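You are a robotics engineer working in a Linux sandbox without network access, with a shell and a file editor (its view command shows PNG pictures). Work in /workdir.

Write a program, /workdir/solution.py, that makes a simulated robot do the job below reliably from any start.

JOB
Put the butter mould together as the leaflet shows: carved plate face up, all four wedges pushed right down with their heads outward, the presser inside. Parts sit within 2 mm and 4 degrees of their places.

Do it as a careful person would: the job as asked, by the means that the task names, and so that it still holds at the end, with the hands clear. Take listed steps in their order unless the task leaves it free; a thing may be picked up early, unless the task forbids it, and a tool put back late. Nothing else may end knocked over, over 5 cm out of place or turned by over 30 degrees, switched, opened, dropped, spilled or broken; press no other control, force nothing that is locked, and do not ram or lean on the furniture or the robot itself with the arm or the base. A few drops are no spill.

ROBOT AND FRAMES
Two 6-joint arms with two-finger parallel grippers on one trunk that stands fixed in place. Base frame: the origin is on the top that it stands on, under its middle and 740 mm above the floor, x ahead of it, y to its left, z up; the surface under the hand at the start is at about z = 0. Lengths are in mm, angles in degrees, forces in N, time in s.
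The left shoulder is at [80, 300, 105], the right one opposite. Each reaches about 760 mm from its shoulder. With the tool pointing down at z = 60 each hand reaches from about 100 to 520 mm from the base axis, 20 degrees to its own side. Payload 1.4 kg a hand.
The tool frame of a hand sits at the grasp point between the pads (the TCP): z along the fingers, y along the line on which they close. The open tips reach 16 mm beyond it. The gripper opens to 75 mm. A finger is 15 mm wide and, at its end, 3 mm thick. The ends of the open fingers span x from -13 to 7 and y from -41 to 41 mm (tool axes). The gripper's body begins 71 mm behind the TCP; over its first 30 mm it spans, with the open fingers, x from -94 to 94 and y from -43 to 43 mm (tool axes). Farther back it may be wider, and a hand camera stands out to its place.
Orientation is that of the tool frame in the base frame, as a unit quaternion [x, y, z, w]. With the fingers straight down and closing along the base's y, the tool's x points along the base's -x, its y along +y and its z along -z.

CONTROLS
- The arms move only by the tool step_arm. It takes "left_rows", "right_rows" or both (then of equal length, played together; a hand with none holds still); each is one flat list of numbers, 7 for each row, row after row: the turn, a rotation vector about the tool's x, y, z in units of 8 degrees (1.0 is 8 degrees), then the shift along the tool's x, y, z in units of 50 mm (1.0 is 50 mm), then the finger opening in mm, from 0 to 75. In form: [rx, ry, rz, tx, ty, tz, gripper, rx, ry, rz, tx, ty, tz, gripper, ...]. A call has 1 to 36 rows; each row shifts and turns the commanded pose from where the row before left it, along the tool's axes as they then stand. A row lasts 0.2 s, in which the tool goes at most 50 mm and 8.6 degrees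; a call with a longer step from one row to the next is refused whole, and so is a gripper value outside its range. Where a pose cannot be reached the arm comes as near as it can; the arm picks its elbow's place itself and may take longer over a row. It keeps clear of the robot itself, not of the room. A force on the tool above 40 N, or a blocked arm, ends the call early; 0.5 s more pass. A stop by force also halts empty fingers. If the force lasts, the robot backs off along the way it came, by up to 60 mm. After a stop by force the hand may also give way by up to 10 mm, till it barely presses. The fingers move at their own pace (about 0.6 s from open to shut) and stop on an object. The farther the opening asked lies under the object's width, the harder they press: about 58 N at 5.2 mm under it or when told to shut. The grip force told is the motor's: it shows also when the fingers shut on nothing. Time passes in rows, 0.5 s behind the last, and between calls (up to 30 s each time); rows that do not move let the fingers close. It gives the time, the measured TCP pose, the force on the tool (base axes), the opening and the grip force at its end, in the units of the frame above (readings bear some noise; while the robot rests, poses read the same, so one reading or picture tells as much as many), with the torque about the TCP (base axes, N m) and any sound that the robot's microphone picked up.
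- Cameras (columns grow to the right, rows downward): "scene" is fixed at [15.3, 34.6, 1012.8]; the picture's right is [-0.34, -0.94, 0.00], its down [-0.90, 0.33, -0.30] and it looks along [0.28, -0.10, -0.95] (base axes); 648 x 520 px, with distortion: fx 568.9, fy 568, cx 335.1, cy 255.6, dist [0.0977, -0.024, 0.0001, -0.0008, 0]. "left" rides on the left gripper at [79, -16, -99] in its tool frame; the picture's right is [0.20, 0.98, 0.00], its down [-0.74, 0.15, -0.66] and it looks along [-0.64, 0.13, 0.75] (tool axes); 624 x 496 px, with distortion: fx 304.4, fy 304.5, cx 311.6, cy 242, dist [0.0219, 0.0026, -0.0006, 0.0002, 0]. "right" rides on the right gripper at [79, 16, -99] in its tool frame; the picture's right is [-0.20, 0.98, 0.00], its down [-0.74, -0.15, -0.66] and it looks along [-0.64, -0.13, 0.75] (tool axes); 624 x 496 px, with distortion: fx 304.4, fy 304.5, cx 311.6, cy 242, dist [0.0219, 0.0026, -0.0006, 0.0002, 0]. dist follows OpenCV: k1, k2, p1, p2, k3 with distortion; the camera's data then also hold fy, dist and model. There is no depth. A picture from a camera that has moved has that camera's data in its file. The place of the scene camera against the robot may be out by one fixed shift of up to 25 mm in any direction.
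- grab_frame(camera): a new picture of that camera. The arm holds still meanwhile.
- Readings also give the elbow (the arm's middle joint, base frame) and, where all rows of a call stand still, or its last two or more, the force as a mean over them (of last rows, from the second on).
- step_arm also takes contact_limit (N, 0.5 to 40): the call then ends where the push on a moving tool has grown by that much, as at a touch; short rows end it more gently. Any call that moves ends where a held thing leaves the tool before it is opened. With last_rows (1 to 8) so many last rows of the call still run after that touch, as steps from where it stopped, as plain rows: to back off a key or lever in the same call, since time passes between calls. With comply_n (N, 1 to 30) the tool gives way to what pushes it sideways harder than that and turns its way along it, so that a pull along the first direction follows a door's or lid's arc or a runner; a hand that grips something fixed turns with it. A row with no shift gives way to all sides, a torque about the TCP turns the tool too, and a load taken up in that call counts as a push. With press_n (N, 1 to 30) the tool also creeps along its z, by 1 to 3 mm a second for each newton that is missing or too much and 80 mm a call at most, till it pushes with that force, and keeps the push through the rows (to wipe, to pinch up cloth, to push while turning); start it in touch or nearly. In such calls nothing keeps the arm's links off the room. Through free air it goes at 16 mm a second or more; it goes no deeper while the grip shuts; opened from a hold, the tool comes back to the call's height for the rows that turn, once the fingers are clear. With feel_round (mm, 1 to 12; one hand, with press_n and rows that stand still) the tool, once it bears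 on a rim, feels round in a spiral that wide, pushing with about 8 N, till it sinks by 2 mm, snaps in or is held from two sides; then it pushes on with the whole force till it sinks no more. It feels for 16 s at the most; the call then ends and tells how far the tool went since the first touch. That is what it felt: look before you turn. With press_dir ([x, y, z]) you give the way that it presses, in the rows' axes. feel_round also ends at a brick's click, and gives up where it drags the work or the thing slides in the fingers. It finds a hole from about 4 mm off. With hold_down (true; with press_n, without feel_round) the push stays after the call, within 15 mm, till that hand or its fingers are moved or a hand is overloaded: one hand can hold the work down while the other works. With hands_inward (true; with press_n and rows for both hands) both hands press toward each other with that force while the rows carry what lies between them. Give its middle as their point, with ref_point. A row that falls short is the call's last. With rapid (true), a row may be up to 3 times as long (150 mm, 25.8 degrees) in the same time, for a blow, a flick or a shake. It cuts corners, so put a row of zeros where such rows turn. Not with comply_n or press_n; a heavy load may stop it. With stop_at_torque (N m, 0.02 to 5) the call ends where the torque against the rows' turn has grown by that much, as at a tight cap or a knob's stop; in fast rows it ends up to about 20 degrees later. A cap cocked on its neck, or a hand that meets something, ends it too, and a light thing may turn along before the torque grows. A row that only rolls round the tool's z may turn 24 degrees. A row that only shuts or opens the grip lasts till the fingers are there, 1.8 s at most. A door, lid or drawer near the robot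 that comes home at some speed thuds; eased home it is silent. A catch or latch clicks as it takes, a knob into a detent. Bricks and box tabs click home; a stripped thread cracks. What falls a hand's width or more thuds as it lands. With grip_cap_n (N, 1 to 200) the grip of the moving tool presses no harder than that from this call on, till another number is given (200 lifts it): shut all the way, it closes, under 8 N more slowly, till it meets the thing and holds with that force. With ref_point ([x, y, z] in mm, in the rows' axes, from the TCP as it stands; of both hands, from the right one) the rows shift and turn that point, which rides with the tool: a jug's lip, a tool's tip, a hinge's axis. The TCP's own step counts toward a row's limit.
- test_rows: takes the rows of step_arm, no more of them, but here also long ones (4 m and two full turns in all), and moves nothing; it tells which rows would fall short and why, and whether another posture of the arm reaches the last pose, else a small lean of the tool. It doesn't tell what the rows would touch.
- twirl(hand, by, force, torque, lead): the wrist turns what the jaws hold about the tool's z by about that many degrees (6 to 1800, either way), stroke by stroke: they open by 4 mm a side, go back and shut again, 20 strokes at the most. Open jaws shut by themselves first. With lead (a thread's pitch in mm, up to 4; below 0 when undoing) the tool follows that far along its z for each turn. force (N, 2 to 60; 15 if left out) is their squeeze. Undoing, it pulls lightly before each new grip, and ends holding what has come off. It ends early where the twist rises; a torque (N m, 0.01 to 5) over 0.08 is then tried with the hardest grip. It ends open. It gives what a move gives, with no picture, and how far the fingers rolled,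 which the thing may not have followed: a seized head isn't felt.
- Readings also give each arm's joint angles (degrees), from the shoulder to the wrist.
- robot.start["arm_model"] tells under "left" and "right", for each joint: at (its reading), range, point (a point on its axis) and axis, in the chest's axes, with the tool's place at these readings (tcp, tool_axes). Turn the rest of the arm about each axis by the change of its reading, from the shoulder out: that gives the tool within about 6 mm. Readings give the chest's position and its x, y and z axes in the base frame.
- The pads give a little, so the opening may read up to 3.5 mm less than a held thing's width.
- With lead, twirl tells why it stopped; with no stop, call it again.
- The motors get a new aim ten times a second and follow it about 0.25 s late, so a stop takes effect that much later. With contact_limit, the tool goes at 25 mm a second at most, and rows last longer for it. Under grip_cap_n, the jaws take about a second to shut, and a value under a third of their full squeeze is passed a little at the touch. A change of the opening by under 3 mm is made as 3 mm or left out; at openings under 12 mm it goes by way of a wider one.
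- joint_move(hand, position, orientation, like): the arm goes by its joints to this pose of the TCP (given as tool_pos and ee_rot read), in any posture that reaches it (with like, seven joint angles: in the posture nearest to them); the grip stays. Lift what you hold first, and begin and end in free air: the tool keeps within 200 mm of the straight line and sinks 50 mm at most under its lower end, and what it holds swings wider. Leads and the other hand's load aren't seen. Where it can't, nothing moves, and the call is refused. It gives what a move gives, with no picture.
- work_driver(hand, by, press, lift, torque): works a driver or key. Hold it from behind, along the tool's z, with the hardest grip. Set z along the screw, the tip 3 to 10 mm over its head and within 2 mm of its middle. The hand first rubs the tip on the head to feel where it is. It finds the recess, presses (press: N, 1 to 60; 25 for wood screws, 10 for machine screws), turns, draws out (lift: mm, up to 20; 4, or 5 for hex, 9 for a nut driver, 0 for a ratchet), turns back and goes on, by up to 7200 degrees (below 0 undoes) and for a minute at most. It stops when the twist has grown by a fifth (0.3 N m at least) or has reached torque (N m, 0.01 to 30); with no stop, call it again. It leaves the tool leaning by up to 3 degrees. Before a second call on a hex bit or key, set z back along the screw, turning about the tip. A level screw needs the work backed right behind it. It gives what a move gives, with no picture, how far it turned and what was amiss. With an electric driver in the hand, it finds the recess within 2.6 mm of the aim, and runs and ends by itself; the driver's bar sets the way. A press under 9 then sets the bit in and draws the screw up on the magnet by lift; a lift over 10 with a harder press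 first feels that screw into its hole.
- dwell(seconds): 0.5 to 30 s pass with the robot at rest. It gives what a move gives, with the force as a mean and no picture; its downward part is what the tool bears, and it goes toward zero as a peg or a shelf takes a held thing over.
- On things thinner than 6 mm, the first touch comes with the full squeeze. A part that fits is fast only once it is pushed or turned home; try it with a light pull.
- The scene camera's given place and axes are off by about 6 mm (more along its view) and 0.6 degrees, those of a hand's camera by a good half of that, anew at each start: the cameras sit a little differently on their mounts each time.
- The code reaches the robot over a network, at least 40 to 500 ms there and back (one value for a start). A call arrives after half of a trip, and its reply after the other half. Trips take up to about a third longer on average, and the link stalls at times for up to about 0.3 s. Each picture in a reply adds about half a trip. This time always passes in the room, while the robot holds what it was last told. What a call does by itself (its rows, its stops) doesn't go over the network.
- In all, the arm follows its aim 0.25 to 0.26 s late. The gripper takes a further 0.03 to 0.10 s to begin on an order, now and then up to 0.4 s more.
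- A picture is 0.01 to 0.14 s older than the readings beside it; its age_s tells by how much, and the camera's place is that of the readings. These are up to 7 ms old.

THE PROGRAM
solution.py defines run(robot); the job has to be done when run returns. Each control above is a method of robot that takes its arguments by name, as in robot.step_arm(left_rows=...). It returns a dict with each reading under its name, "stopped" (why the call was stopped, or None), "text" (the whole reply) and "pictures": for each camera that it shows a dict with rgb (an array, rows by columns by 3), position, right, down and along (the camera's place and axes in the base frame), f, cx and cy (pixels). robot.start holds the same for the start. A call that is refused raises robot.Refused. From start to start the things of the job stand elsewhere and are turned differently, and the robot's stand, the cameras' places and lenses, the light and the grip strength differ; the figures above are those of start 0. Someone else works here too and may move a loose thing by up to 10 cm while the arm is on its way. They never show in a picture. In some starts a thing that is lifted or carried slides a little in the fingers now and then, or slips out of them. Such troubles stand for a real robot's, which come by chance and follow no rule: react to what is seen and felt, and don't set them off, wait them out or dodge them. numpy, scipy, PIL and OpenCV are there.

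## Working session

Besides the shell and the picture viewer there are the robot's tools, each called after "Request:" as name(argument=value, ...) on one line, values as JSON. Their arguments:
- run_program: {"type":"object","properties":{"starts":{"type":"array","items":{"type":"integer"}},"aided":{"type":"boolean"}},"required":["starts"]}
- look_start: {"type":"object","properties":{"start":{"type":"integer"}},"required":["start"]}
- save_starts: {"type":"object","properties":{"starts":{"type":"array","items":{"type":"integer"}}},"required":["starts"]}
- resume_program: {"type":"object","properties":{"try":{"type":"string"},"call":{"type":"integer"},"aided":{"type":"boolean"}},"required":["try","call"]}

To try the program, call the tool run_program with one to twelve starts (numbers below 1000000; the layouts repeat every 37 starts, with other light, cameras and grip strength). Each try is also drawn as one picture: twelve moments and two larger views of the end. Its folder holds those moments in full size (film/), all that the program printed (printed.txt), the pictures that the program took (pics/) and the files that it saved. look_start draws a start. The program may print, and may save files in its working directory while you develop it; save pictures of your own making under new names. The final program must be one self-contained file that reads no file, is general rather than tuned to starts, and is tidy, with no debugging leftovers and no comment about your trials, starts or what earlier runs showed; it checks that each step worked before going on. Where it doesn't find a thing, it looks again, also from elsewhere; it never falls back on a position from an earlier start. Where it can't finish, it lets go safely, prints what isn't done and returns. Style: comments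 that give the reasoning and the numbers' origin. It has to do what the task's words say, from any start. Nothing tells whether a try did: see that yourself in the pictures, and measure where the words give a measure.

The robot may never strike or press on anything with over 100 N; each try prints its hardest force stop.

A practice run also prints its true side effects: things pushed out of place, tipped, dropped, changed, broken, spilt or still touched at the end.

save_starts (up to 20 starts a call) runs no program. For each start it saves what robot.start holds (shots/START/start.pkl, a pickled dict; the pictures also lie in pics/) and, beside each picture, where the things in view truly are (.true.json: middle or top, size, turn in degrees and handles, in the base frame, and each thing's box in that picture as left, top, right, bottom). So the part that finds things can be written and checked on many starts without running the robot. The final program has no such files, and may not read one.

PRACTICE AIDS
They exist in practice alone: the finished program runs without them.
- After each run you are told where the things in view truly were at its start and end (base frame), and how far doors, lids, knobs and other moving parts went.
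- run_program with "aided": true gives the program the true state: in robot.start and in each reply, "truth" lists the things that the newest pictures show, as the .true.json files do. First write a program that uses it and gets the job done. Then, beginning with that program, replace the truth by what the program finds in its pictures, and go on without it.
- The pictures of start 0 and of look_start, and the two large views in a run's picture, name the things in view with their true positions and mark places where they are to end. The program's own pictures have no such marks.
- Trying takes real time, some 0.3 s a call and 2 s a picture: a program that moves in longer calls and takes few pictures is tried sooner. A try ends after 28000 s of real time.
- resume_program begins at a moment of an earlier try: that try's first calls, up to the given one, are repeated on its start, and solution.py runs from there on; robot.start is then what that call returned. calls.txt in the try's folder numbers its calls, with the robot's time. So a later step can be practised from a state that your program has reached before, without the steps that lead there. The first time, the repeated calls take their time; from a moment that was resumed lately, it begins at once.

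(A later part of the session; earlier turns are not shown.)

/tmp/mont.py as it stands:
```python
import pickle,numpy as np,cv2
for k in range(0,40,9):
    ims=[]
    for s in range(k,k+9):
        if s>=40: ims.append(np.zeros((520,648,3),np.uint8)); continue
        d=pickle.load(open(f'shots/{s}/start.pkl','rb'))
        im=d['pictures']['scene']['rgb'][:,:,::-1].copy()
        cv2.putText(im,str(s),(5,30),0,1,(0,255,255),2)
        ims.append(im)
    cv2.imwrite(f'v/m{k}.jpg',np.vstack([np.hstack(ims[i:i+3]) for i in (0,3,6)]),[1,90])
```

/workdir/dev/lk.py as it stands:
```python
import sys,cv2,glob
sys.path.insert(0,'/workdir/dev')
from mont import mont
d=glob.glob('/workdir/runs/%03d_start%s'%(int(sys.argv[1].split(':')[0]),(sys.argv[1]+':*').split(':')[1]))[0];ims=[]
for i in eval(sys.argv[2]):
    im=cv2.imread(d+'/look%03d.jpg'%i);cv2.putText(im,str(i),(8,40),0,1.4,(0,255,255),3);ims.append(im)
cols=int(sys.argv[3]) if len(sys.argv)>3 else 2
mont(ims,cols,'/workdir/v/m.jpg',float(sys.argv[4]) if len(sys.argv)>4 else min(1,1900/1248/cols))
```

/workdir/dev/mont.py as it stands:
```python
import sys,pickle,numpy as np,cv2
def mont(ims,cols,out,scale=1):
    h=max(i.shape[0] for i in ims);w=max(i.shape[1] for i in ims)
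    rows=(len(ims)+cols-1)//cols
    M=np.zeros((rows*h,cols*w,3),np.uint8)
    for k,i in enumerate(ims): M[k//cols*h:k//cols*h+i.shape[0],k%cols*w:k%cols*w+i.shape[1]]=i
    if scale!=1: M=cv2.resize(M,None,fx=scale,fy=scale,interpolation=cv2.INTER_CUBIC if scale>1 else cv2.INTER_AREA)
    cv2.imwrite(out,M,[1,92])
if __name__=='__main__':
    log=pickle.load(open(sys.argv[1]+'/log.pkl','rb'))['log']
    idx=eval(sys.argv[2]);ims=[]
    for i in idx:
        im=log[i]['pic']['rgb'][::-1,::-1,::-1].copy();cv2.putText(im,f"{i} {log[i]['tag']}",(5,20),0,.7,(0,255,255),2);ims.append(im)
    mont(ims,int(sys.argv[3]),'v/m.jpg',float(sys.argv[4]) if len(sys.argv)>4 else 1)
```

```bash
cd /workdir; cat dev/src/60_bench.py
```

```text
# ---------------------------------------------------------------------------
# The bench: two hands, the things, looking at them and getting past them
# ---------------------------------------------------------------------------

STOCK = {"board": 1, "plate": 1, "side": 2, "end": 2, "wedge": 4, "presser": 1, "block": 1, "rack": 1}
PARKED = np.array([40.0, -30.0, 95.0, 85.0, 0.0, 0.0])  # folded over its foot and swung aside (left arm)
# The walls stand beyond the work, and as a rule the leaflet too, so no hand swings about farther out than this.
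AHEAD, ASIDE = 490.0, 640.0
# Shares of a thing's edges that are found where they are expected. A right
# pose gives about 0.85, and a wrong one seldom more than 0.4.
SURE, GOOD, FAIR, SEEN = 0.9, 0.72, 0.65, 0.58
# More doubt to try where a thing may have been nudged, sit askew on its seat, or have slid between the pads.
NUDGED = [np.array([8, 8, 0, 0, 0, 3])]
ASKEW = [np.array([4, 4, 6, 5, 5, 4])]
SLID = [np.array([3, 0.3, 3, 0.5, 4, 0.5]), np.array([10, 0.5, 10, 1, 15, 1])]
# The fingers fill a picture's lower middle, so what is looked at goes above or beside them (degrees, cost).
AIMS = [(21, 0, 0), (14, 25, 6), (14, -25, 6), (28, 0, 12)]
# First what the parked arms hide from the scene camera, then the middle of the work space, then all round it.
SURVEY = [(280, 400), (280, -400), (330, 0), (420, 250), (420, -250), (280, 600), (260, -560), (540, 0), (160, 0),
          (500, 450), (480, -450), (720, 0)]
# A part that falls may bounce farther than one hunt reaches.
BOUNCES = [(0, 0), (0, 120), (0, -120), (-100, 0), (100, 0)]


def flat(mm, degrees):
    """The doubt about a thing that lies on something level."""
    return np.array([mm, mm, 0, 0, 0, degrees])


def parked(hand):
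    return PARKED * [SIGN[hand.side], 1, 1, 1, 1, 1]


def trespasses(hand, points):
    """Whether points of a hand come where the other arm parks."""
    return bool(np.any((points[:, 0] < 275) & (SIGN[hand.side] * points[:, 1] < -250)))


class ThingFit(Fit):
    """The fit of some things, or else of the fingers, to a picture of a hand's camera."""

    def __init__(self, view, hand, fitted=(), around=()):
        self.belief, self.things = hand.belief, [*fitted, *(thing for thing in around if thing not in fitted)]
        hands = list(dict.fromkeys([hand, *(thing.parent for thing in self.things if thing.held)]))
        keys = [hand.mount, *dict.fromkeys([*fitted, *(thing.root for thing in fitted)])]
        keys += [key for h in hands for key in (h.offsets, h.slack) if fitted]
        self.gain = self.belief.whiten(keys)
        items = [Item(thing.solid, thing in fitted) for thing in self.things]
        items += [Item(solid, not fitted and solid is not BODY, False, 1.2) for _ in hands for solid in GRIPPER]

        def poses_of(x):
            values = self.belief.tried(keys, self.gain @ x)
            poses = [thing.pose(values) for thing in self.things] + [T for h in hands for T in h.gripper(values)]
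            return [inv(hand.camera(values)) @ poses]

        super().__init__([view], items, poses_of, self.gain.shape[1])

    def tally(self, things=None):
        """How many edge points of these things, or of all, were found, and how many are in sight."""
        chosen = slice(None) if things is None else [self.things.index(thing) for thing in things]
        return self.found[chosen].sum(), self.count[chosen].sum()

    def share(self, things=None):
        found, count = self.tally(things)
        return found / max(count, 1)

    def merit(self):
        found, count = self.tally()
        return found - (count - found)

    def accept(self):
        self.belief.absorb(self.gain, self.x, self.information)


class Bench:
    def __init__(self, robot):
        self.robot, self.belief = robot, Belief()
        self.values = self.belief.values
        self.hands = [Hand(robot, side, self.belief) for side in SIGN]
        self.things = [self.belief.enrol(Thing(kind, self.values)) for kind, n in STOCK.items() for _ in range(n)]
        self.board, self.block, self.rack = (self.all(kind)[0] for kind in ("board", "block", "rack"))
        self.leaflet = find_leaflet(View(robot.start["pictures"]["scene"]))
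        # With the leaflet side on, the robot stands at the top's narrow end, between its edge and the wall's shelves.
        self.aside = 380.0 if self.leaflet is not None and abs(self.leaflet[1, 1]) > 0.7 else ASIDE
        self.in_vain = []   # the camera poses from which a close look showed nothing
        self.missed = []    # where the hand's body was when its fingers missed a part
        self.random = np.random.default_rng(0)
        for part, pose in zip(self.all("side") + self.all("end"), PLACES_IN_RACK):
            self.put(part, self.rack, pose, np.array([2, 0.7, 0.2, 1, 0.1, 0.5]))
        for part, pose in zip(self.all("wedge"), PLACES_IN_BLOCK):
            self.put(part, self.block, pose, np.array([1, 0.5, 0.5, 1, 1.5, 1.5]))
        for hand in self.hands:
            # The open fingers' outlines show how the camera sits on the hand.
            fit = ThingFit(hand.lens, hand).search().polish()
            if fit.share() > SEEN:
                fit.accept()

    def all(self, kind):
        return [thing for thing in self.things if thing.kind == kind]

    def group(self, head):
        """A thing with all that stands in or on it."""
        return [thing for thing in self.things if head in (thing, thing.parent)]

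    def put(self, thing, parent, pose, spread):
        thing.parent = parent
        if isinstance(parent, Thing):
            thing.home = parent, pose
        self.belief.declare(thing, pose, spread)

    # -- looking ------------------------------------------------------------

    def in_view(self, view, hand):
        eye = inv(hand.camera())
        found = []
        for thing in self.things:
            if thing.known:
                points = apply(eye @ thing.pose(), thing.solid.points[::5])
                if np.any((points[:, 2] > 30) & view.shows(view.project(points), -30)):
                    found.append(thing)
        return found

    def look(self, hand, doubtful=(), view=None, patient=False):
        """Takes a picture and corrects what is known.

        Returns for each thing whether it is where it was expected, as far as the
        picture tells. A loose thing that plainly is not, is forgotten, unless the look is patient.
        """
        view = view or hand.picture()
        things, groups, verdicts = self.in_view(view, hand), {}, {}
        for thing in things:
            groups.setdefault(thing if thing in doubtful else thing.root, []).append(thing)
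        for head in groups:
            if head.root is head:
                self.belief.loosen(head, np.full(6, 0.15) if head.held else flat(0.2, 0.05))

        def note(fit, head):
            for thing in groups[head]:
                found, count = fit.tally([thing])
                if count >= 25 and not 0.3 < found / count < 0.5:
                    verdicts[thing] = bool(found / count >= 0.5)
            found, count = fit.tally(groups[head])
            verdicts.pop(head, None)
            if count >= (25 if fit.share(groups[head]) > SEEN else 50):
                verdicts[head] = bool(fit.share(groups[head]) > SEEN)

        # What stands where it was shows where the camera is; the rest is then sought one by one.
        steady = [head for head in groups if not head.held and head not in doubtful]
        while steady:
            fit = ThingFit(view, hand, [thing for head in steady for thing in groups[head]], things).search().polish()
            poor = [head for head in steady if fit.share(groups[head]) < GOOD and fit.tally(groups[head])[1] >= 10]
            if not poor:
                if fit.tally()[0] >= 25:
                    fit.accept()
                    for head in steady:
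                        note(fit, head)
                break
            steady = [head for head in steady if head not in poor]
        for head in sorted(groups, key=lambda thing: thing.root is not thing or thing.held):
            if head not in steady:
                note(self.follow_up(view, hand, head, groups[head], things), head)
        for head in groups:
            if head.parent is None and verdicts.get(head) is False and not patient:
                head.forget()
        return verdicts

    def follow_up(self, view, hand, head, group, things):
        """Fits a group where it is expected, then with more doubt; that must fit clearly better to count."""
        before, best = self.belief.state(), None
        for doubt in [np.zeros(6), *(SLID if head.held else ASKEW if head.parent else NUDGED)]:
            self.belief.restore(before)
            self.belief.loosen(head, doubt)
            fit = ThingFit(view, hand, group, things).search()
            fit = (fit.search(6) if doubt.any() else fit).polish()
            if best is None or fit.merit() > best.merit() + max(20, 0.15 * best.tally()[1]):
                best, state = fit, self.belief.state()
            if best.share() > SURE or best.tally()[1] < 25:
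                break
        self.belief.restore(before)
        if best.share() > SEEN and best.tally()[1] >= 25:
            self.belief.restore(state)
            best.accept()
        return best

    def sight(self, hand, q, thing):
        """How many edge points of a thing and its parts a hand would see from these joint angles."""
        now, hand.q = hand.q, q
        fit = ThingFit(hand.lens, hand, self.group(thing), self.group(hand.load))
        edges, hand.q = Edges(hand.lens, fit.items, fit.poses[0], 3), now
        return len(edges.points)

    # -- searching ----------------------------------------------------------

    def missing(self):
        return [thing for thing in self.things if thing.root is thing and not thing.known]

    def view_point(self, point, distance, slant=0, used=()):
        """Brings a camera to look at a point from about that far and that slant, unlike the cameras in used.

        Returns its hand, if one can.
        """
        ways = np.array(list(itertools.product(range(0, 360, 30), range(0, 65, 10), range(0, 360, 20),
                                               (0.85, 1.0, 1.3, 1.7, 2.2))))
        eyes = np.tile(np.eye(4), (len(ways), 1, 1))
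        eyes[:, :3, :3] = Rotation.from_euler("ZYZ", ways[:, :3], degrees=True).as_matrix()
        eyes[:, :3, 3] = (*point, 30) + eyes[:, :3, 2] * distance * ways[:, 3:]
        alike = sum(np.exp(15 * (eyes[:, :3, 2] @ unit(camera[:3, 3] - (*point, 30)) - 1)) for camera in used)
        options = []
        for hand, (up, aside, penalty) in itertools.product([hand for hand in self.hands if not hand.load], AIMS):
            tools = eyes @ DOWN @ inv(self.values[hand.mount] @ rx(up) @ ry(aside))
            joints, rooms = hand.joints(tools)
            costs = (np.abs(ways[:, 1] - slant) + 60 * np.abs(ways[:, 3] - 1) + np.abs(joints[:, 4:]).sum(1) / 15
                     + norm(point - foot_of(hand.side)[:2]) / 15 + 100 * alike + penalty)
            # Turned inward by over 70 degrees, an arm may be held back from the camera pole.
            usable = (rooms > 4) & (SIGN[hand.side] * joints[:, 0] > -70)
            options += [(costs[k], hand, tools[k], joints[k]) for k in np.flatnonzero(usable)]
        points, safe = {hand: self.moving_points(hand) for hand in self.hands}, self.safe_height()
        for _, hand, tool, q in sorted(options, key=lambda option: option[0]):
            there = apply(tool, points[hand])
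            if there[:, 2].min() > safe and self.in_free_air(hand, there):
                self.park(self.other(hand))
                hand.opening = 0.0
                self.cross(hand, q, settle=True)
                return hand
        return None

    def likely_places(self, view, hand, low=(120, -700), high=(820, 780)):
        """(score, thing, pose) for the missing things in a picture of a hand or of the scene, the best first."""
        if hand:
            self.look(hand, view=view)
            known = ThingFit(view, hand, around=self.in_view(view, hand))
            wood = WoodMap(view, hand.camera(), known.items, known.poses[0], low, high)
        else:
            # The scene camera may be out by 25 mm, so the known things get a wide berth.
            known = [thing for thing in self.things if thing.known]
            wood = WoodMap(view, view.given, [Item(thing.solid, grow=15.0) for thing in known],
                           [inv(view.given) @ thing.pose() for thing in known], low, high)
        places = []
        for root in self.missing():
            group = self.group(root)
            for rest in RESTS[root.kind]:
                poses = [thing.pose({**self.values, root: rest}) for thing in group]
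                places += [(score, root, pose @ rest)
                           for score, pose in wood.places([thing.solid for thing in group], poses, 4)]
        return sorted(places, key=lambda place: -place[0])

    def identify(self, point, size, slant):
        """Looks closely at a point and takes the missing thing that fits best there, if any does."""
        hand = self.view_point(point, 210 + 1.4 * size, slant, self.in_vain[-4:])
        if not hand:
            return
        view = hand.picture()
        places = self.likely_places(view, hand, point - 70, point + 70)
        before, best, state, untidy = self.belief.state(), None, None, False
        for score, root, pose in places:
            if score > max(1.35, places[0][0] - 0.3) and root.kind not in TOPPLING:
                # Till the arm's errors are known, the place may be some centimetres off.
                self.belief.declare(root, pose, flat(40, 8))
                things = self.in_view(view, hand)
                fit = ThingFit(view, hand, [thing for thing in things if thing.root is root], things)
                fit.search(12).search(6).search(3).polish()
                # Plate and presser have the same outline, but only the plate is carved.
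                right_kind = root.kind not in ("plate", "presser") or \
                    looks_carved(view, fit.poses[0][0]) == (root.kind == "plate")
                # From some sides the edges of the thin plate run together.
                enough = FAIR if root.kind == "plate" else GOOD
                # What stood on a holder that was lost may have been knocked about.
                found, count = fit.tally([thing for thing in things if thing is root and root.last_place is not None])
                if right_kind and max(fit.share(), found / max(count, 150)) > enough \
                        and (best is None or fit.merit() > best.merit()):
                    best, state, untidy = fit, self.belief.state(), fit.share() <= enough
                self.belief.restore(before)
        if best:
            self.belief.restore(state)
            best.accept()
            if untidy:
                self.hunt(best.things[0].root.pose()[:2, 3])
        else:
            self.in_vain.append(hand.camera())

    def hunt(self, point):
        """Looks at a point from four sides, and finds the parts that have fallen or been knocked askew there."""
        shots = []
        for _ in range(4):
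            if hand := self.view_point(point, 300, 25, [shot.camera for shot in shots]):
                view = hand.picture()
                self.look(hand, view=view, patient=True)
                shots.append(Shot(view, hand.camera(), hand.gripper()))
        if len(shots) > 1:
            self.sort_out(shots, point)

    def sort_out(self, shots, point):
        """Tries the lost parts where they last stood and where the shots' edges suggest, and takes the best fits."""
        def around(*but):
            return [thing for thing in self.obstacles(but) if norm(thing.pose()[:2, 3] - point) < 300]

        def has_room(part, pose):
            # The block's shape lacks its slots.
            ignore = [self.block] if part.kind == "wedge" and pose[2, 2] > 0.97 else []
            core = apply(pose, part.solid.core)
            return self.clearance(core, ignore, 0.0) > -2 and core[:, 2].min() > -4

        for part in around():
            pinned = part.kind in HOLDERS or part.kind == "plate" and part.parent is self.board and part.seat
            if not pinned and norm(part.pose()[:2, 3] - point) < 130:
                fit = StereoFit(shots, part.solid, part.pose(), around(part))
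                if fit.count[0] > 100 and (fit.share < SEEN or not part.solid.covers(part.pose(), fit.pose, 3)):
                    part.forget()
        while lost := [part for part in self.missing() if part.kind not in HOLDERS and part.last_place is not None]:
            fits = []
            for part in {part.kind: part for part in lost}.values():
                poses = [like.home[0].pose() @ like.home[1] for like in lost
                         if like.kind == part.kind and like.home and like.home[0].known]
                for pose in EdgeSpace(shots, around(), point, part.kind == "wedge").poses(part.solid)[:400]:
                    if len(poses) < 12 and not any(part.solid.covers(other, pose, 5) for other in poses) \
                            and has_room(part, pose):
                        poses.append(pose)
                fits += [(StereoFit(shots, part.solid, pose, around()), part) for pose in poses]
            fits = [(fit, part) for fit, part in fits
                    if fit.share > FAIR and fit.count[0] > 100 and has_room(part, fit.pose)]
            if not fits:
                return
            fit, part = max(fits, key=lambda pair: pair[0].merit)
            self.lay(part, self.right_way_up(part, fit.pose, shots))

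    @staticmethod
    def right_way_up(part, pose, shots):
        """A side or the plate has the same outline upside down."""
        if part.kind not in ("side", "plate"):
            return pose
        # A side that has toppled has its foot nearer to where it stood.
        flip = shift(*part.solid.middle) @ rx(180) @ shift(*-part.solid.middle)
        up, down = sorted((pose, pose @ flip), key=lambda T: norm(T[:2, 3] - part.last_place) - 200 * T[2, 2])
        blank = part.kind == "plate" and not any(looks_carved(shot.view, inv(shot.camera) @ up) for shot in shots)
        return down if blank else up

    def lay(self, part, pose):
        """Takes a part to be at about this pose: in or on a holder, flat on the table, or leaning."""
        middle, lowest = apply(pose, part.solid.middle), apply(pose, part.solid.corners)[:, 2].min()
        for holder in self.obstacles():
            over = apply(inv(holder.pose()), middle)
            if holder.kind in HOLDERS and holder.solid.depth(np.array([*over[:2], 2])) < 0:
                return self.put(part, holder, inv(holder.pose()) @ pose, np.full(6, 1.5))
        for rest, half in itertools.product(RESTS[part.kind], (0,) if part.kind == "wedge" else (0, 180)):
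            spot = pose @ rz(half) @ inv(rest)
            if lowest < 5 and spot[2, 2] > 0.995:
                level = rz(yaw_of(spot)) @ rest
                level[:2, 3] += (middle - apply(level, part.solid.middle))[:2]
                return self.put(part, None, level, flat(2, 2))
        return self.put(part, None, shift(z=-lowest * (lowest < 5)) @ pose, np.full(6, 1.5))

    def search(self, wanted):
        """Finds the things whose places are not known; it is a setback if a wanted one stays lost.

        A part that was lost is hunted for round where it was last. Then the scene camera, and the hands from
        here and there, give leads. A thing in full view scores about 1.8; a second round, from lower down,
        takes up weaker leads for the wanted things.
        """
        def points():
            yield None
            yield from [thing.last_place for thing in self.missing() if thing.last_place is not None]
            # No two rounds look from the same places.
            yield from SURVEY + self.random.uniform(-30, 30, 2)

        for sought, slant, enough, kinds in ((self.things, 0, 1.6, TOPPLING),
                                             (wanted, 30, 1.42, (*TOPPLING, "plate", "presser"))):
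            for thing, step in itertools.product(sought, BOUNCES):
                if not thing.known and thing.root.kind in kinds and thing.last_place is not None:
                    self.hunt(thing.last_place + step)
            for point in points():
                if all(thing.known for thing in sought):
                    return
                tried = []
                for score, root, pose in self.leads(point, slant):
                    lead = apply(pose, root.solid.middle)[:2]
                    if score > enough and not root.known and all(norm(lead - other) > 80 for other in tried) \
                            and self.clearance(np.array([[*lead, 5]])) > 5:
                        tried.append(lead)
                        if root.kind in TOPPLING:
                            self.hunt(lead)
                        else:
                            self.identify(lead, root.solid.radius, slant + 25)
        for thing in wanted:
            if not thing.known:
                raise Setback(f"the {thing.root.kind} is nowhere to be seen")

    def leads(self, point, slant):
        """Likely places round a point, or all over the table as the scene camera shows it."""
        if point is None:
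            for hand in self.hands:
                self.park(hand)
            return self.likely_places(View(self.robot.grab_frame(camera="scene")["pictures"]["scene"]), None)
        hand = self.view_point(point, 400, slant)
        return self.likely_places(hand.picture(), hand) if hand else []

    # -- keeping clear ------------------------------------------------------

    def other(self, hand):
        return self.hands[hand is self.hands[0]]

    def obstacles(self, ignore=()):
        return [thing for thing in self.things if thing.known and not thing.root.held and thing not in ignore]

    def clearance(self, points, ignore=(), far=40.0):
        """The least distance of points from the things that are not held, up to far."""
        least = far
        for solid, pose in [(STAND, np.eye(4)), *((thing.solid, thing.pose()) for thing in self.obstacles(ignore))]:
            local = apply(inv(pose), points)
            near = local[np.all((local > solid.corners.min(0) - least) & (local < solid.corners.max(0) + least), -1)]
            if len(near):
                least = min(least, solid.depth(near).min())
        return least

    def off_leaflet(self, points):
        """The scene camera tells the leaflet's place only to about 30 mm."""
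        return self.leaflet is None or LEAFLET.depth(apply(inv(self.leaflet), points)).min() > 45

    def in_free_air(self, hand, points):
        return points[:, 0].max() < AHEAD and np.abs(points[:, 1]).max() < self.aside \
            and not trespasses(hand, points) and STAND.depth(points).min() > 15 and self.off_leaflet(points)

    def safe_height(self):
        """20 mm over the tallest thing; a seated wedge, at 95 mm, is taller than any loose part."""
        return 20 + max([95, *(apply(thing.pose(), thing.solid.corners)[:, 2].max() for thing in self.obstacles())])

    def moving_points(self, hand):
        """Points on a hand and on what it carries, in the tool's frame."""
        carried = self.group(hand.load) if hand.load else []
        return np.vstack([hand.points(hand.gap if hand.load else max(hand.gap, hand.opening))]
                         + [apply(inv(hand.pose()) @ thing.pose(), thing.solid.points[::3]) for thing in carried])

    def way_up(self, hand, tool):
        """The joints' path straight up from a pose, till the hand and its load are over everything."""
        path, points, safe = [], self.moving_points(hand), self.safe_height()
        for height in np.arange(0, 400, 8.0):
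            q = hand.lifted(tool, height)
            if q is None:
                break
            path.append(q)
            if apply(hand.pose(q=q), points)[:, 2].min() > safe:
                break
        if not path:
            raise Setback("out of reach")
        return path

    def cross(self, hand, goal, settle=False):
        """Lifts the hand and takes it to these joint angles, folding the arm as far as a safe swing needs."""
        up, points, safe = self.way_up(hand, hand.pose()), self.moving_points(hand), self.safe_height()
        start = up[-1]
        short = np.abs(goal - start).max() < 12
        for fold in np.arange(0, 1.01, 0.1):
            a, b = (q + fold * (PARKED - q) * [0, 1, 1, 1, 0, 0] for q in (start, goal))
            swept = np.vstack([apply(hand.pose(q=q), points) for q in np.linspace(a, b, 12)])
            if short or (swept[:, 2].min() > safe - 5 and self.in_free_air(hand, swept)):
                break
        legs = [np.linspace(p, q, int(np.abs(q - p).max() / 3) + 2) for p, q in ((start, a), (a, b), (b, goal))]
        hand.follow(np.vstack([up, *legs]), settle=settle)

    def park(self, hand):
        if np.abs(hand.q - parked(hand)).max() > 5:
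            self.cross(hand, parked(hand))

    def go_above(self, hand, tool):
        """Takes the hand to a safe height over a pose, with the other one out of its way."""
        self.park(self.other(hand))
        self.cross(hand, self.way_up(hand, tool)[-1], settle=True)
```

```bash
cd /workdir; python3 dev/lk.py 034:2016 "[2,3,15,16,17,18]" 3 0.8; grep -n "look 1[5-9] \|look 2[0-2] \|IDENT" runs/034_start2016/debug.txt | cut -c1-900 | head -20; cat dev/debug.py
```

```text
8:  IDENT 1 r call 5 (1.6s) pla 196/0.94 | REJ pla 195/0.93 | REJ pre 223/0.76 | REJ pre 224/0.76 | REJ wed 56/0.23 wed 55/0.20 wed 57/0.26 wed 68/0.37 blo 168/0.49 | REJ wed 63/0.33 wed 57/0.28 wed 59/0.29 wed 60/0.22 blo 165/0.64
11:  IDENT 3 l call 8 (2.1s) sid 264/0.88 sid 261/0.92 end 159/0.92 end 154/0.87 rac 430/0.77 | REJ sid 221/0.19 sid 241/0.23 end 154/0.40 end 180/0.48 rac 443/0.72 | REJ sid 208/0.15 sid 239/0.20 end 165/0.22 end 167/0.18 rac 271/0.13 | REJ sid 244/0.20 sid 246/0.18 end 166/0.23 end 174/0.11 rac 481/0.20
21:  IDENT 5 r call 11 (1.6s) wed 60/0.87 wed 56/0.68 wed 57/0.82 wed 53/0.87 blo 159/0.76 | REJ wed 49/0.63 wed 50/0.52 wed 56/0.45 wed 60/0.35 blo 151/0.74 | REJ pre 205/0.37 | REJ pre 206/0.37 | REJ pre 204/0.37 | REJ pre 205/0.37 | REJ pla 181/0.49 | REJ pla 174/0.48
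28:  IDENT 7 r call 13 (1.2s) REJ boa 399/0.81 | boa 399/0.82 | REJ pre 171/0.22 | REJ pre 171/0.21 | REJ pre 150/0.23 | REJ pre 151/0.23
37:  IDENT 10 r call 17 (1.1s) REJ pla 196/0.94 | pla 196/0.95 | REJ pre 223/0.74 | REJ pre 224/0.75
49:  IDENT 14 r call 25 (0.8s) REJ pla 179/0.80 | REJ pla 179/0.80 | pre 206/0.86 | REJ pre 203/0.87
51:  look 15 r call 27 (0.4s) REJ boa 386/0.96 end 2/0.00 end 45/0.62 rac 88/0.57 blo 22/0.86 | boa 389/0.96 blo 21/0.86 | REJ end 2/0.00 end 46/0.57 rac 87/0.53 | REJ end 3/0.33 end 45/0.82 rac 87/0.45
53:  look 16 l call 30 (0.0s) REJ 
55:  look 17 l call 32 (0.0s) REJ 
61:  look 18 l call 34 (0.6s) REJ boa 16/0.88 sid 168/0.02 sid 219/0.05 end 168/0.94 end 134/0.37 rac 284/0.71 | REJ boa 17/0.88 | REJ sid 164/0.03 sid 223/0.05 end 168/0.94 end 134/0.37 rac 285/0.72 | REJ sid 165/0.03 sid 219/0.05 end 169/0.95 end 133/0.38 rac 281/0.71
62:  look 19 l call 36 (0.7s) REJ boa 476/0.89 sid 203/0.02 sid 265/0.12 end 188/0.88 end 117/0.59 rac 426/0.59 | boa 478/0.90 | REJ sid 204/0.01 sid 266/0.11 end 184/0.85 end 116/0.61 rac 427/0.59 | REJ sid 208/0.02 sid 262/0.11 end 182/0.87 end 114/0.61 rac 422/0.59
63:  look 20 l call 38 (0.7s) REJ sid 150/0.10 sid 263/0.10 end 191/0.90 end 197/0.19 rac 391/0.50 | REJ sid 150/0.10 sid 263/0.10 end 191/0.90 end 197/0.19 rac 391/0.50 | REJ sid 153/0.12 sid 264/0.09 end 192/0.93 end 199/0.18 rac 391/0.50
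64:  look 21 l call 40 (0.6s) REJ sid 144/0.01 sid 180/0.23 end 89/0.99 end 167/0.28 rac 493/0.63 | REJ sid 144/0.01 sid 180/0.23 end 89/0.99 end 167/0.28 rac 493/0.63 | REJ sid 143/0.03 sid 181/0.24 end 90/0.97 end 165/0.29 rac 511/0.64
72:  IDENT 22 l call 40 (76.7s) 
80:  IDENT 25 r call 45 (1.6s) pla 200/0.93 | REJ pla 199/0.92
101:  IDENT 39 l call 75 (2.2s) REJ sid 252/0.86 end 173/0.47 rac 727/0.57 | REJ sid 229/0.08 end 159/0.92 rac 686/0.60 | REJ sid 259/0.89 end 157/0.89 rac 620/0.44 | REJ sid 245/0.19 end 197/0.25 rac 679/0.18
179:  IDENT 92 l call 193 (69.4s) 

# ===== development only =====
import pickle, sys, time, traceback
import warnings; warnings.simplefilter('ignore')
np.set_printoptions(suppress=True, precision=2, linewidth=170)
DBG = dict(n=0, fits=[], log=[], t0=time.time())
def overlay_all(view, fits, z=1.5, gamma=.75):
    im = (255*(np.clip(view.rgb[:,:,::-1],0,255)/255.)**gamma).astype(np.uint8)
    im = cv2.resize(im,None,fx=z,fy=z,interpolation=cv2.INTER_CUBIC)
    for fit in fits:
        e = Edges(view, fit.items, fit._poses, 3)
        if not len(e.pixels): continue
        o,w = edge_peaks(*e.strength(view,3),3); m = (w*np.exp(-.5*(o/.7)**2)).max(1)
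        for (u,v),mm,b in zip((e.pixels+.5)*z-.5,m,e.bare):
            cv2.circle(im,(int(u*8),int(v*8)),5,((0,255,0) if b else (255,255,0)) if mm>.15 else (0,0,255),-1,cv2.LINE_AA,3)
    return np.ascontiguousarray(im[::-1,::-1])
_polish = Fit.polish
def polish(self,*a,**k):
    _polish(self,*a,**k); self._poses = self.poses[0]; DBG['fits'].append(self); return self
Fit.polish = polish
_accept = ThingFit.accept
def accept(self):
    self._ok = True; _accept(self)
ThingFit.accept = accept
_picture = Hand.picture
def picture(self):
    DBG['view'] = _picture(self); return DBG['view']
Hand.picture = picture
def describe(f): return ('' if hasattr(f,'_ok') else 'REJ ')+' '.join('%s %d/%.2f'%(t.kind[:3],c,s/c) for t,i,c,s in zip(f.things,f.items,f.count,f.found) if i.fitted and c)
def record(self, hand, tag, t0):
    n = DBG['n']; DBG['n'] += 1
    print('  %s %d %s call %d (%.1fs) %s'%(tag,n,hand.side[0],DBG.get('calls',0),time.process_time()-t0,' | '.join(describe(f) for f in DBG['fits'][-9:])))
    fits = [f for f in DBG['fits'] if hasattr(f,'_ok')]
    done = {t for f in fits for t,i in zip(f.things,f.items) if i.fitted}
    for f in DBG['fits'][::-1]:
        ts = {t for t,i in zip(f.things,f.items) if i.fitted}
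        if not ts & done and (tag=='look' or not fits): fits.append(f); done |= ts
    cv2.imwrite('look%03d.jpg'%n, overlay_all(DBG['view'], fits), [1,80])
    V = self.belief.values
    DBG['log'].append(dict(n=n, side=hand.side, call=DBG.get('calls',0), pic=DBG.get('pic'), q=hand.q.copy(), gap=hand.gap, camera=hand.camera(), mount=V[hand.mount], offsets=V[hand.offsets],
        things=[(t.kind, t.pose(), t.held) for t in self.things if t.known], truth=DBG.get('truth')))
    DBG['fits'] = []
_look = Bench.look
def look(self, hand, *a, **k):
    DBG['fits'] = []; t0 = time.process_time()
    seen = _look(self, hand, *a, **k); DBG['hand'] = hand
    record(self, hand, 'look', t0); return seen
Bench.look = look
_identify = Bench.identify
def identify(self, *a):
    t0 = time.process_time(); _identify(self, *a); record(self, DBG['hand'], 'IDENT', t0)
Bench.identify = identify
_likely = Bench.likely_places
def likely(self, *a):
    t0 = time.process_time(); p = _likely(self, *a)
    print('   places (%.1fs)'%(time.process_time()-t0), ' '.join('%s %.2f (%d,%d,%d)'%(t.kind[:3],s,*T[:2,3],yaw_of(T)) for s,t,T in p[:8])); return p
Bench.likely_places = likely
_carved = looks_carved
def looks_carved(view, pose):
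    points = apply(pose, grid(-42, 42, -22, 22, 11, 11, 2)); size = int(16 * view.focal[0] / norm(pose[:3, 3])) | 1; light = view.rgb.sum(-1)
    darker = light / (cv2.morphologyEx(light, cv2.MORPH_CLOSE, np.ones((size, size))) + 1)
    print('   carved %.2f'%np.mean(sample(darker, view.project(points)[None]) < 0.82)); return _carved(view, pose)
_forget = Thing.forget
def forget(thing): print('FORGET', now(), thing.kind, thing.pose()[:3,3]); _forget(thing)
Thing.forget = forget
class Spy:
    def __init__(s, robot): s.r = robot; s.start = robot.start; s.Refused = robot.Refused
    def __getattr__(s, name):
        f = getattr(s.r, name)
        def call(**k):
            r = f(**k); DBG['calls'] = DBG.get('calls',0)+1
            if name == 'grab_frame': DBG['pic'] = {a:b for a,b in r['pictures'][k['camera']].items() if a!='rgb'}
            else: DBG['reply'] = r
            if r.get('truth'): DBG['truth'] = r['truth']
            if r.get('stopped'): print('   STOPPED', DBG['calls'], r['stopped'])
            for key in r:
                if 'sound' in key or 'hear' in key: print('   SOUND', DBG['calls'], key, r[key])
            return r
        return call
def truth_pose(t):
    n=t['name'];c=t['centre'];T=shift(c[0],c[1],t['foot_top_z'][0])@rz(t['yaw'])
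    k={'mould board':'board','carved plate':'plate','mould side':'side','arched mould end':'end','wedge':'wedge','butter presser':'presser','wedge block':'block','drying rack':'rack','butter mould leaflet':'leaflet'}[n]
    if k=='end': T=T@rz(90)
    if k=='wedge': T=T@shift(-10)
    return k,T
def force(hand): return np.array(DBG['reply'][hand.side+'_wrist_force'])
def truth_survey(bench, truth):
    P = dict(truth_pose(t) for t in truth)
    for k in ('board','plate','presser','block','rack'): bench.put(bench.all(k)[0], None, P[k], flat(2,1))
def traced(name, before=None, after=None):
    f = globals()[name]
    def g(*a, **k):
        if before: before(*a, **k)
        r = f(*a, **k)
        if after: after(r, *a, **k)
        return r
    globals()[name] = g
def now(): return 'c%d t%.0f'%(DBG.get('calls',0), DBG.get('reply',{}).get('t',0))
def tell_plan(p, bench, *a):
    if isinstance(p, Handover): return print('HANDOVER', now(), p.part.kind, 'to', p.hand.side, 'width', p.grip.width, vector_of(p.grip.pose), 'at', vector_of(p.pose), 'cost %.1f'%p.cost)
    if not p.seat: return print('PICK', now(), p.part.kind, p.hand.side, 'width', p.grip.width, vector_of(p.grip.pose), 'lean %.0f'%np.degrees(np.arccos(-(p.part.pose()@p.grip.pose)[2,2])), 'from', p.part.pose()[:3,3], 'cost %.1f'%p.cost)
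    print('PLAN', now(), p.part.kind, p.hand.side, 'lean %.0f'%np.degrees(np.arccos(-p.grip.pose[2,2])), 'tipped' if p.grip.reach is not p.grip else '', 'width', p.grip.width, 'from', p.part.pose()[:3,3], 'to', 'board' if p.seat.holder else 'table', p.pose[:3,3], 'cost %.1f'%p.cost)
_lay = Bench.lay
def lay(self, part, T):
    _lay(self, part, T); print('LAID', now(), part.kind, part.parent and part.parent.kind, apply(part.pose(), part.solid.middle).round(), 'tilt %.0f'%np.degrees(np.arccos(np.clip(part.pose()[2,2],-1,1))))
Bench.lay = lay
_sort = Bench.sort_out
def sort_out(self, shots, point):
    t0 = time.process_time(); DBG['stereo'] = []; _sort(self, shots, point); DBG['fits'] = []
    print('  HUNT', now(), point, len(shots), '(%.0fs)'%(time.process_time()-t0), ' '.join(DBG['stereo'][:24]))
Bench.sort_out = sort_out
_stereo = StereoFit.__init__
def stereo(self, shots, solid, *a):
    _stereo(self, shots, solid, *a); DBG.setdefault('stereo',[]).append('%s %d/%.2f'%([k for k in SHAPES if SHAPES[k] is solid][0][:3], self.count[0], self.share))
StereoFit.__init__ = stereo
traced('next_plan', after=tell_plan)
traced('clearing', after=lambda r,b,p: print('CLEARING', r and r.part.kind))
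traced('close_on', after=lambda r,b,h,p,g: print('  grasped gap %.1f'%h.gap, 'err', vector_of(p.values[p]@g.pose)))
traced('hand_over', after=lambda r,b,p: print('  handed', now(), 'err', vector_of(p.part.values[p.part]@p.grip.pose)))
traced('take', after=lambda r,b,p: print('  lifted', now(), 'err', vector_of(p.part.values[p.part]@p.grip.pose)))
traced('bring', after=lambda r,b,p: print('  brought', now(), p.miss()-np.r_[p.seat.gate,0,0,0], 'inhand', vector_of(p.part.values[p.part]@p.grip.pose)))
traced('rub', before=lambda p,s,r: print('rub', p.part.kind, r, 'z %.1f'%p.miss()[2]), after=lambda _,p,s,r: print('  circled', p.miss(), force(p.hand)))
for _n in ('lower_in','slide_on','set_down'): traced(_n, after=lambda r,b,p: print('  down', now(), p.miss(), force(p.hand)))
traced('size_up', after=lambda r,b,h,t,tool: print('  sized up', now(), b.sight(h,b.way_up(h,tool)[-1],t)))
traced('draw_out', after=lambda r,p: print('DRAWN OUT', now(), p.part.kind))
traced('recover', before=lambda b,p: print('SETBACK', now(), sys.exc_info()[1]))
_inspect = Job.inspect
def inspect(self):
    _inspect(self); p = self.bench.all('presser')[0]
    print('  inspected', now(), [t.kind[:3] for t in self.bench.things if t.seat])
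    if p.seat: print('INSPECTED', now(), self.bench.values[p][:3,3])
Job.inspect = inspect
traced('push_home', before=lambda b,w,f: print('PLAN push', f, now()))
_follow = Hand.follow
DBG['moves'] = []
def follow(self, path, speed=FAST, shaking=False, settle=False):
    q0, d0 = self.q.copy(), self.droop.copy()
    _follow(self, path, speed, shaking, settle)
    DBG['moves'].append(dict(side=self.side, call=DBG['calls'], q0=q0, want=np.array(path[-1]), droop=d0, aim=self.aim.copy(), q=self.q.copy(), settle=settle, shaking=shaking, speed=speed, load=self.load and self.load.kind, who=sys._getframe(1).f_code.co_name+' '+sys._getframe(2).f_code.co_name, force=force(self)))
Hand.follow = follow
_miss = Plan.miss
def miss(self):
    m = _miss(self); who = sys._getframe(1).f_code.co_name
    if (who != 'done' or sys._getframe(2).f_code.co_name == 'release') and who in ('done','push_home','slide_on','lower_in','push','steer') and LINES[-1] != '    %s %s'%(who, m): print('    %s %s'%(who, m))
    return m
Plan.miss = miss
_run = run
_print = print
LINES = []
def print(*a): LINES.append(' '.join(str(x) for x in a))
def run(robot):
    try: _run(Spy(robot))
    except Exception as e: print(' ', traceback.format_exc()); print('CRASH', repr(e))
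    finally:
        print('END', now(), 'real %.0f'%(time.time()-DBG['t0']))
        pickle.dump(DBG['log'], open('log.pkl','wb')); pickle.dump(DBG['moves'], open('moves.pkl','wb')); open('debug.txt','w').write('\n'.join(LINES)+'\n')
        _print(' / '.join(l.strip()[:60] for l in LINES if l[:1] != ' ' and not l.startswith('PLAN'))[-140:])
```

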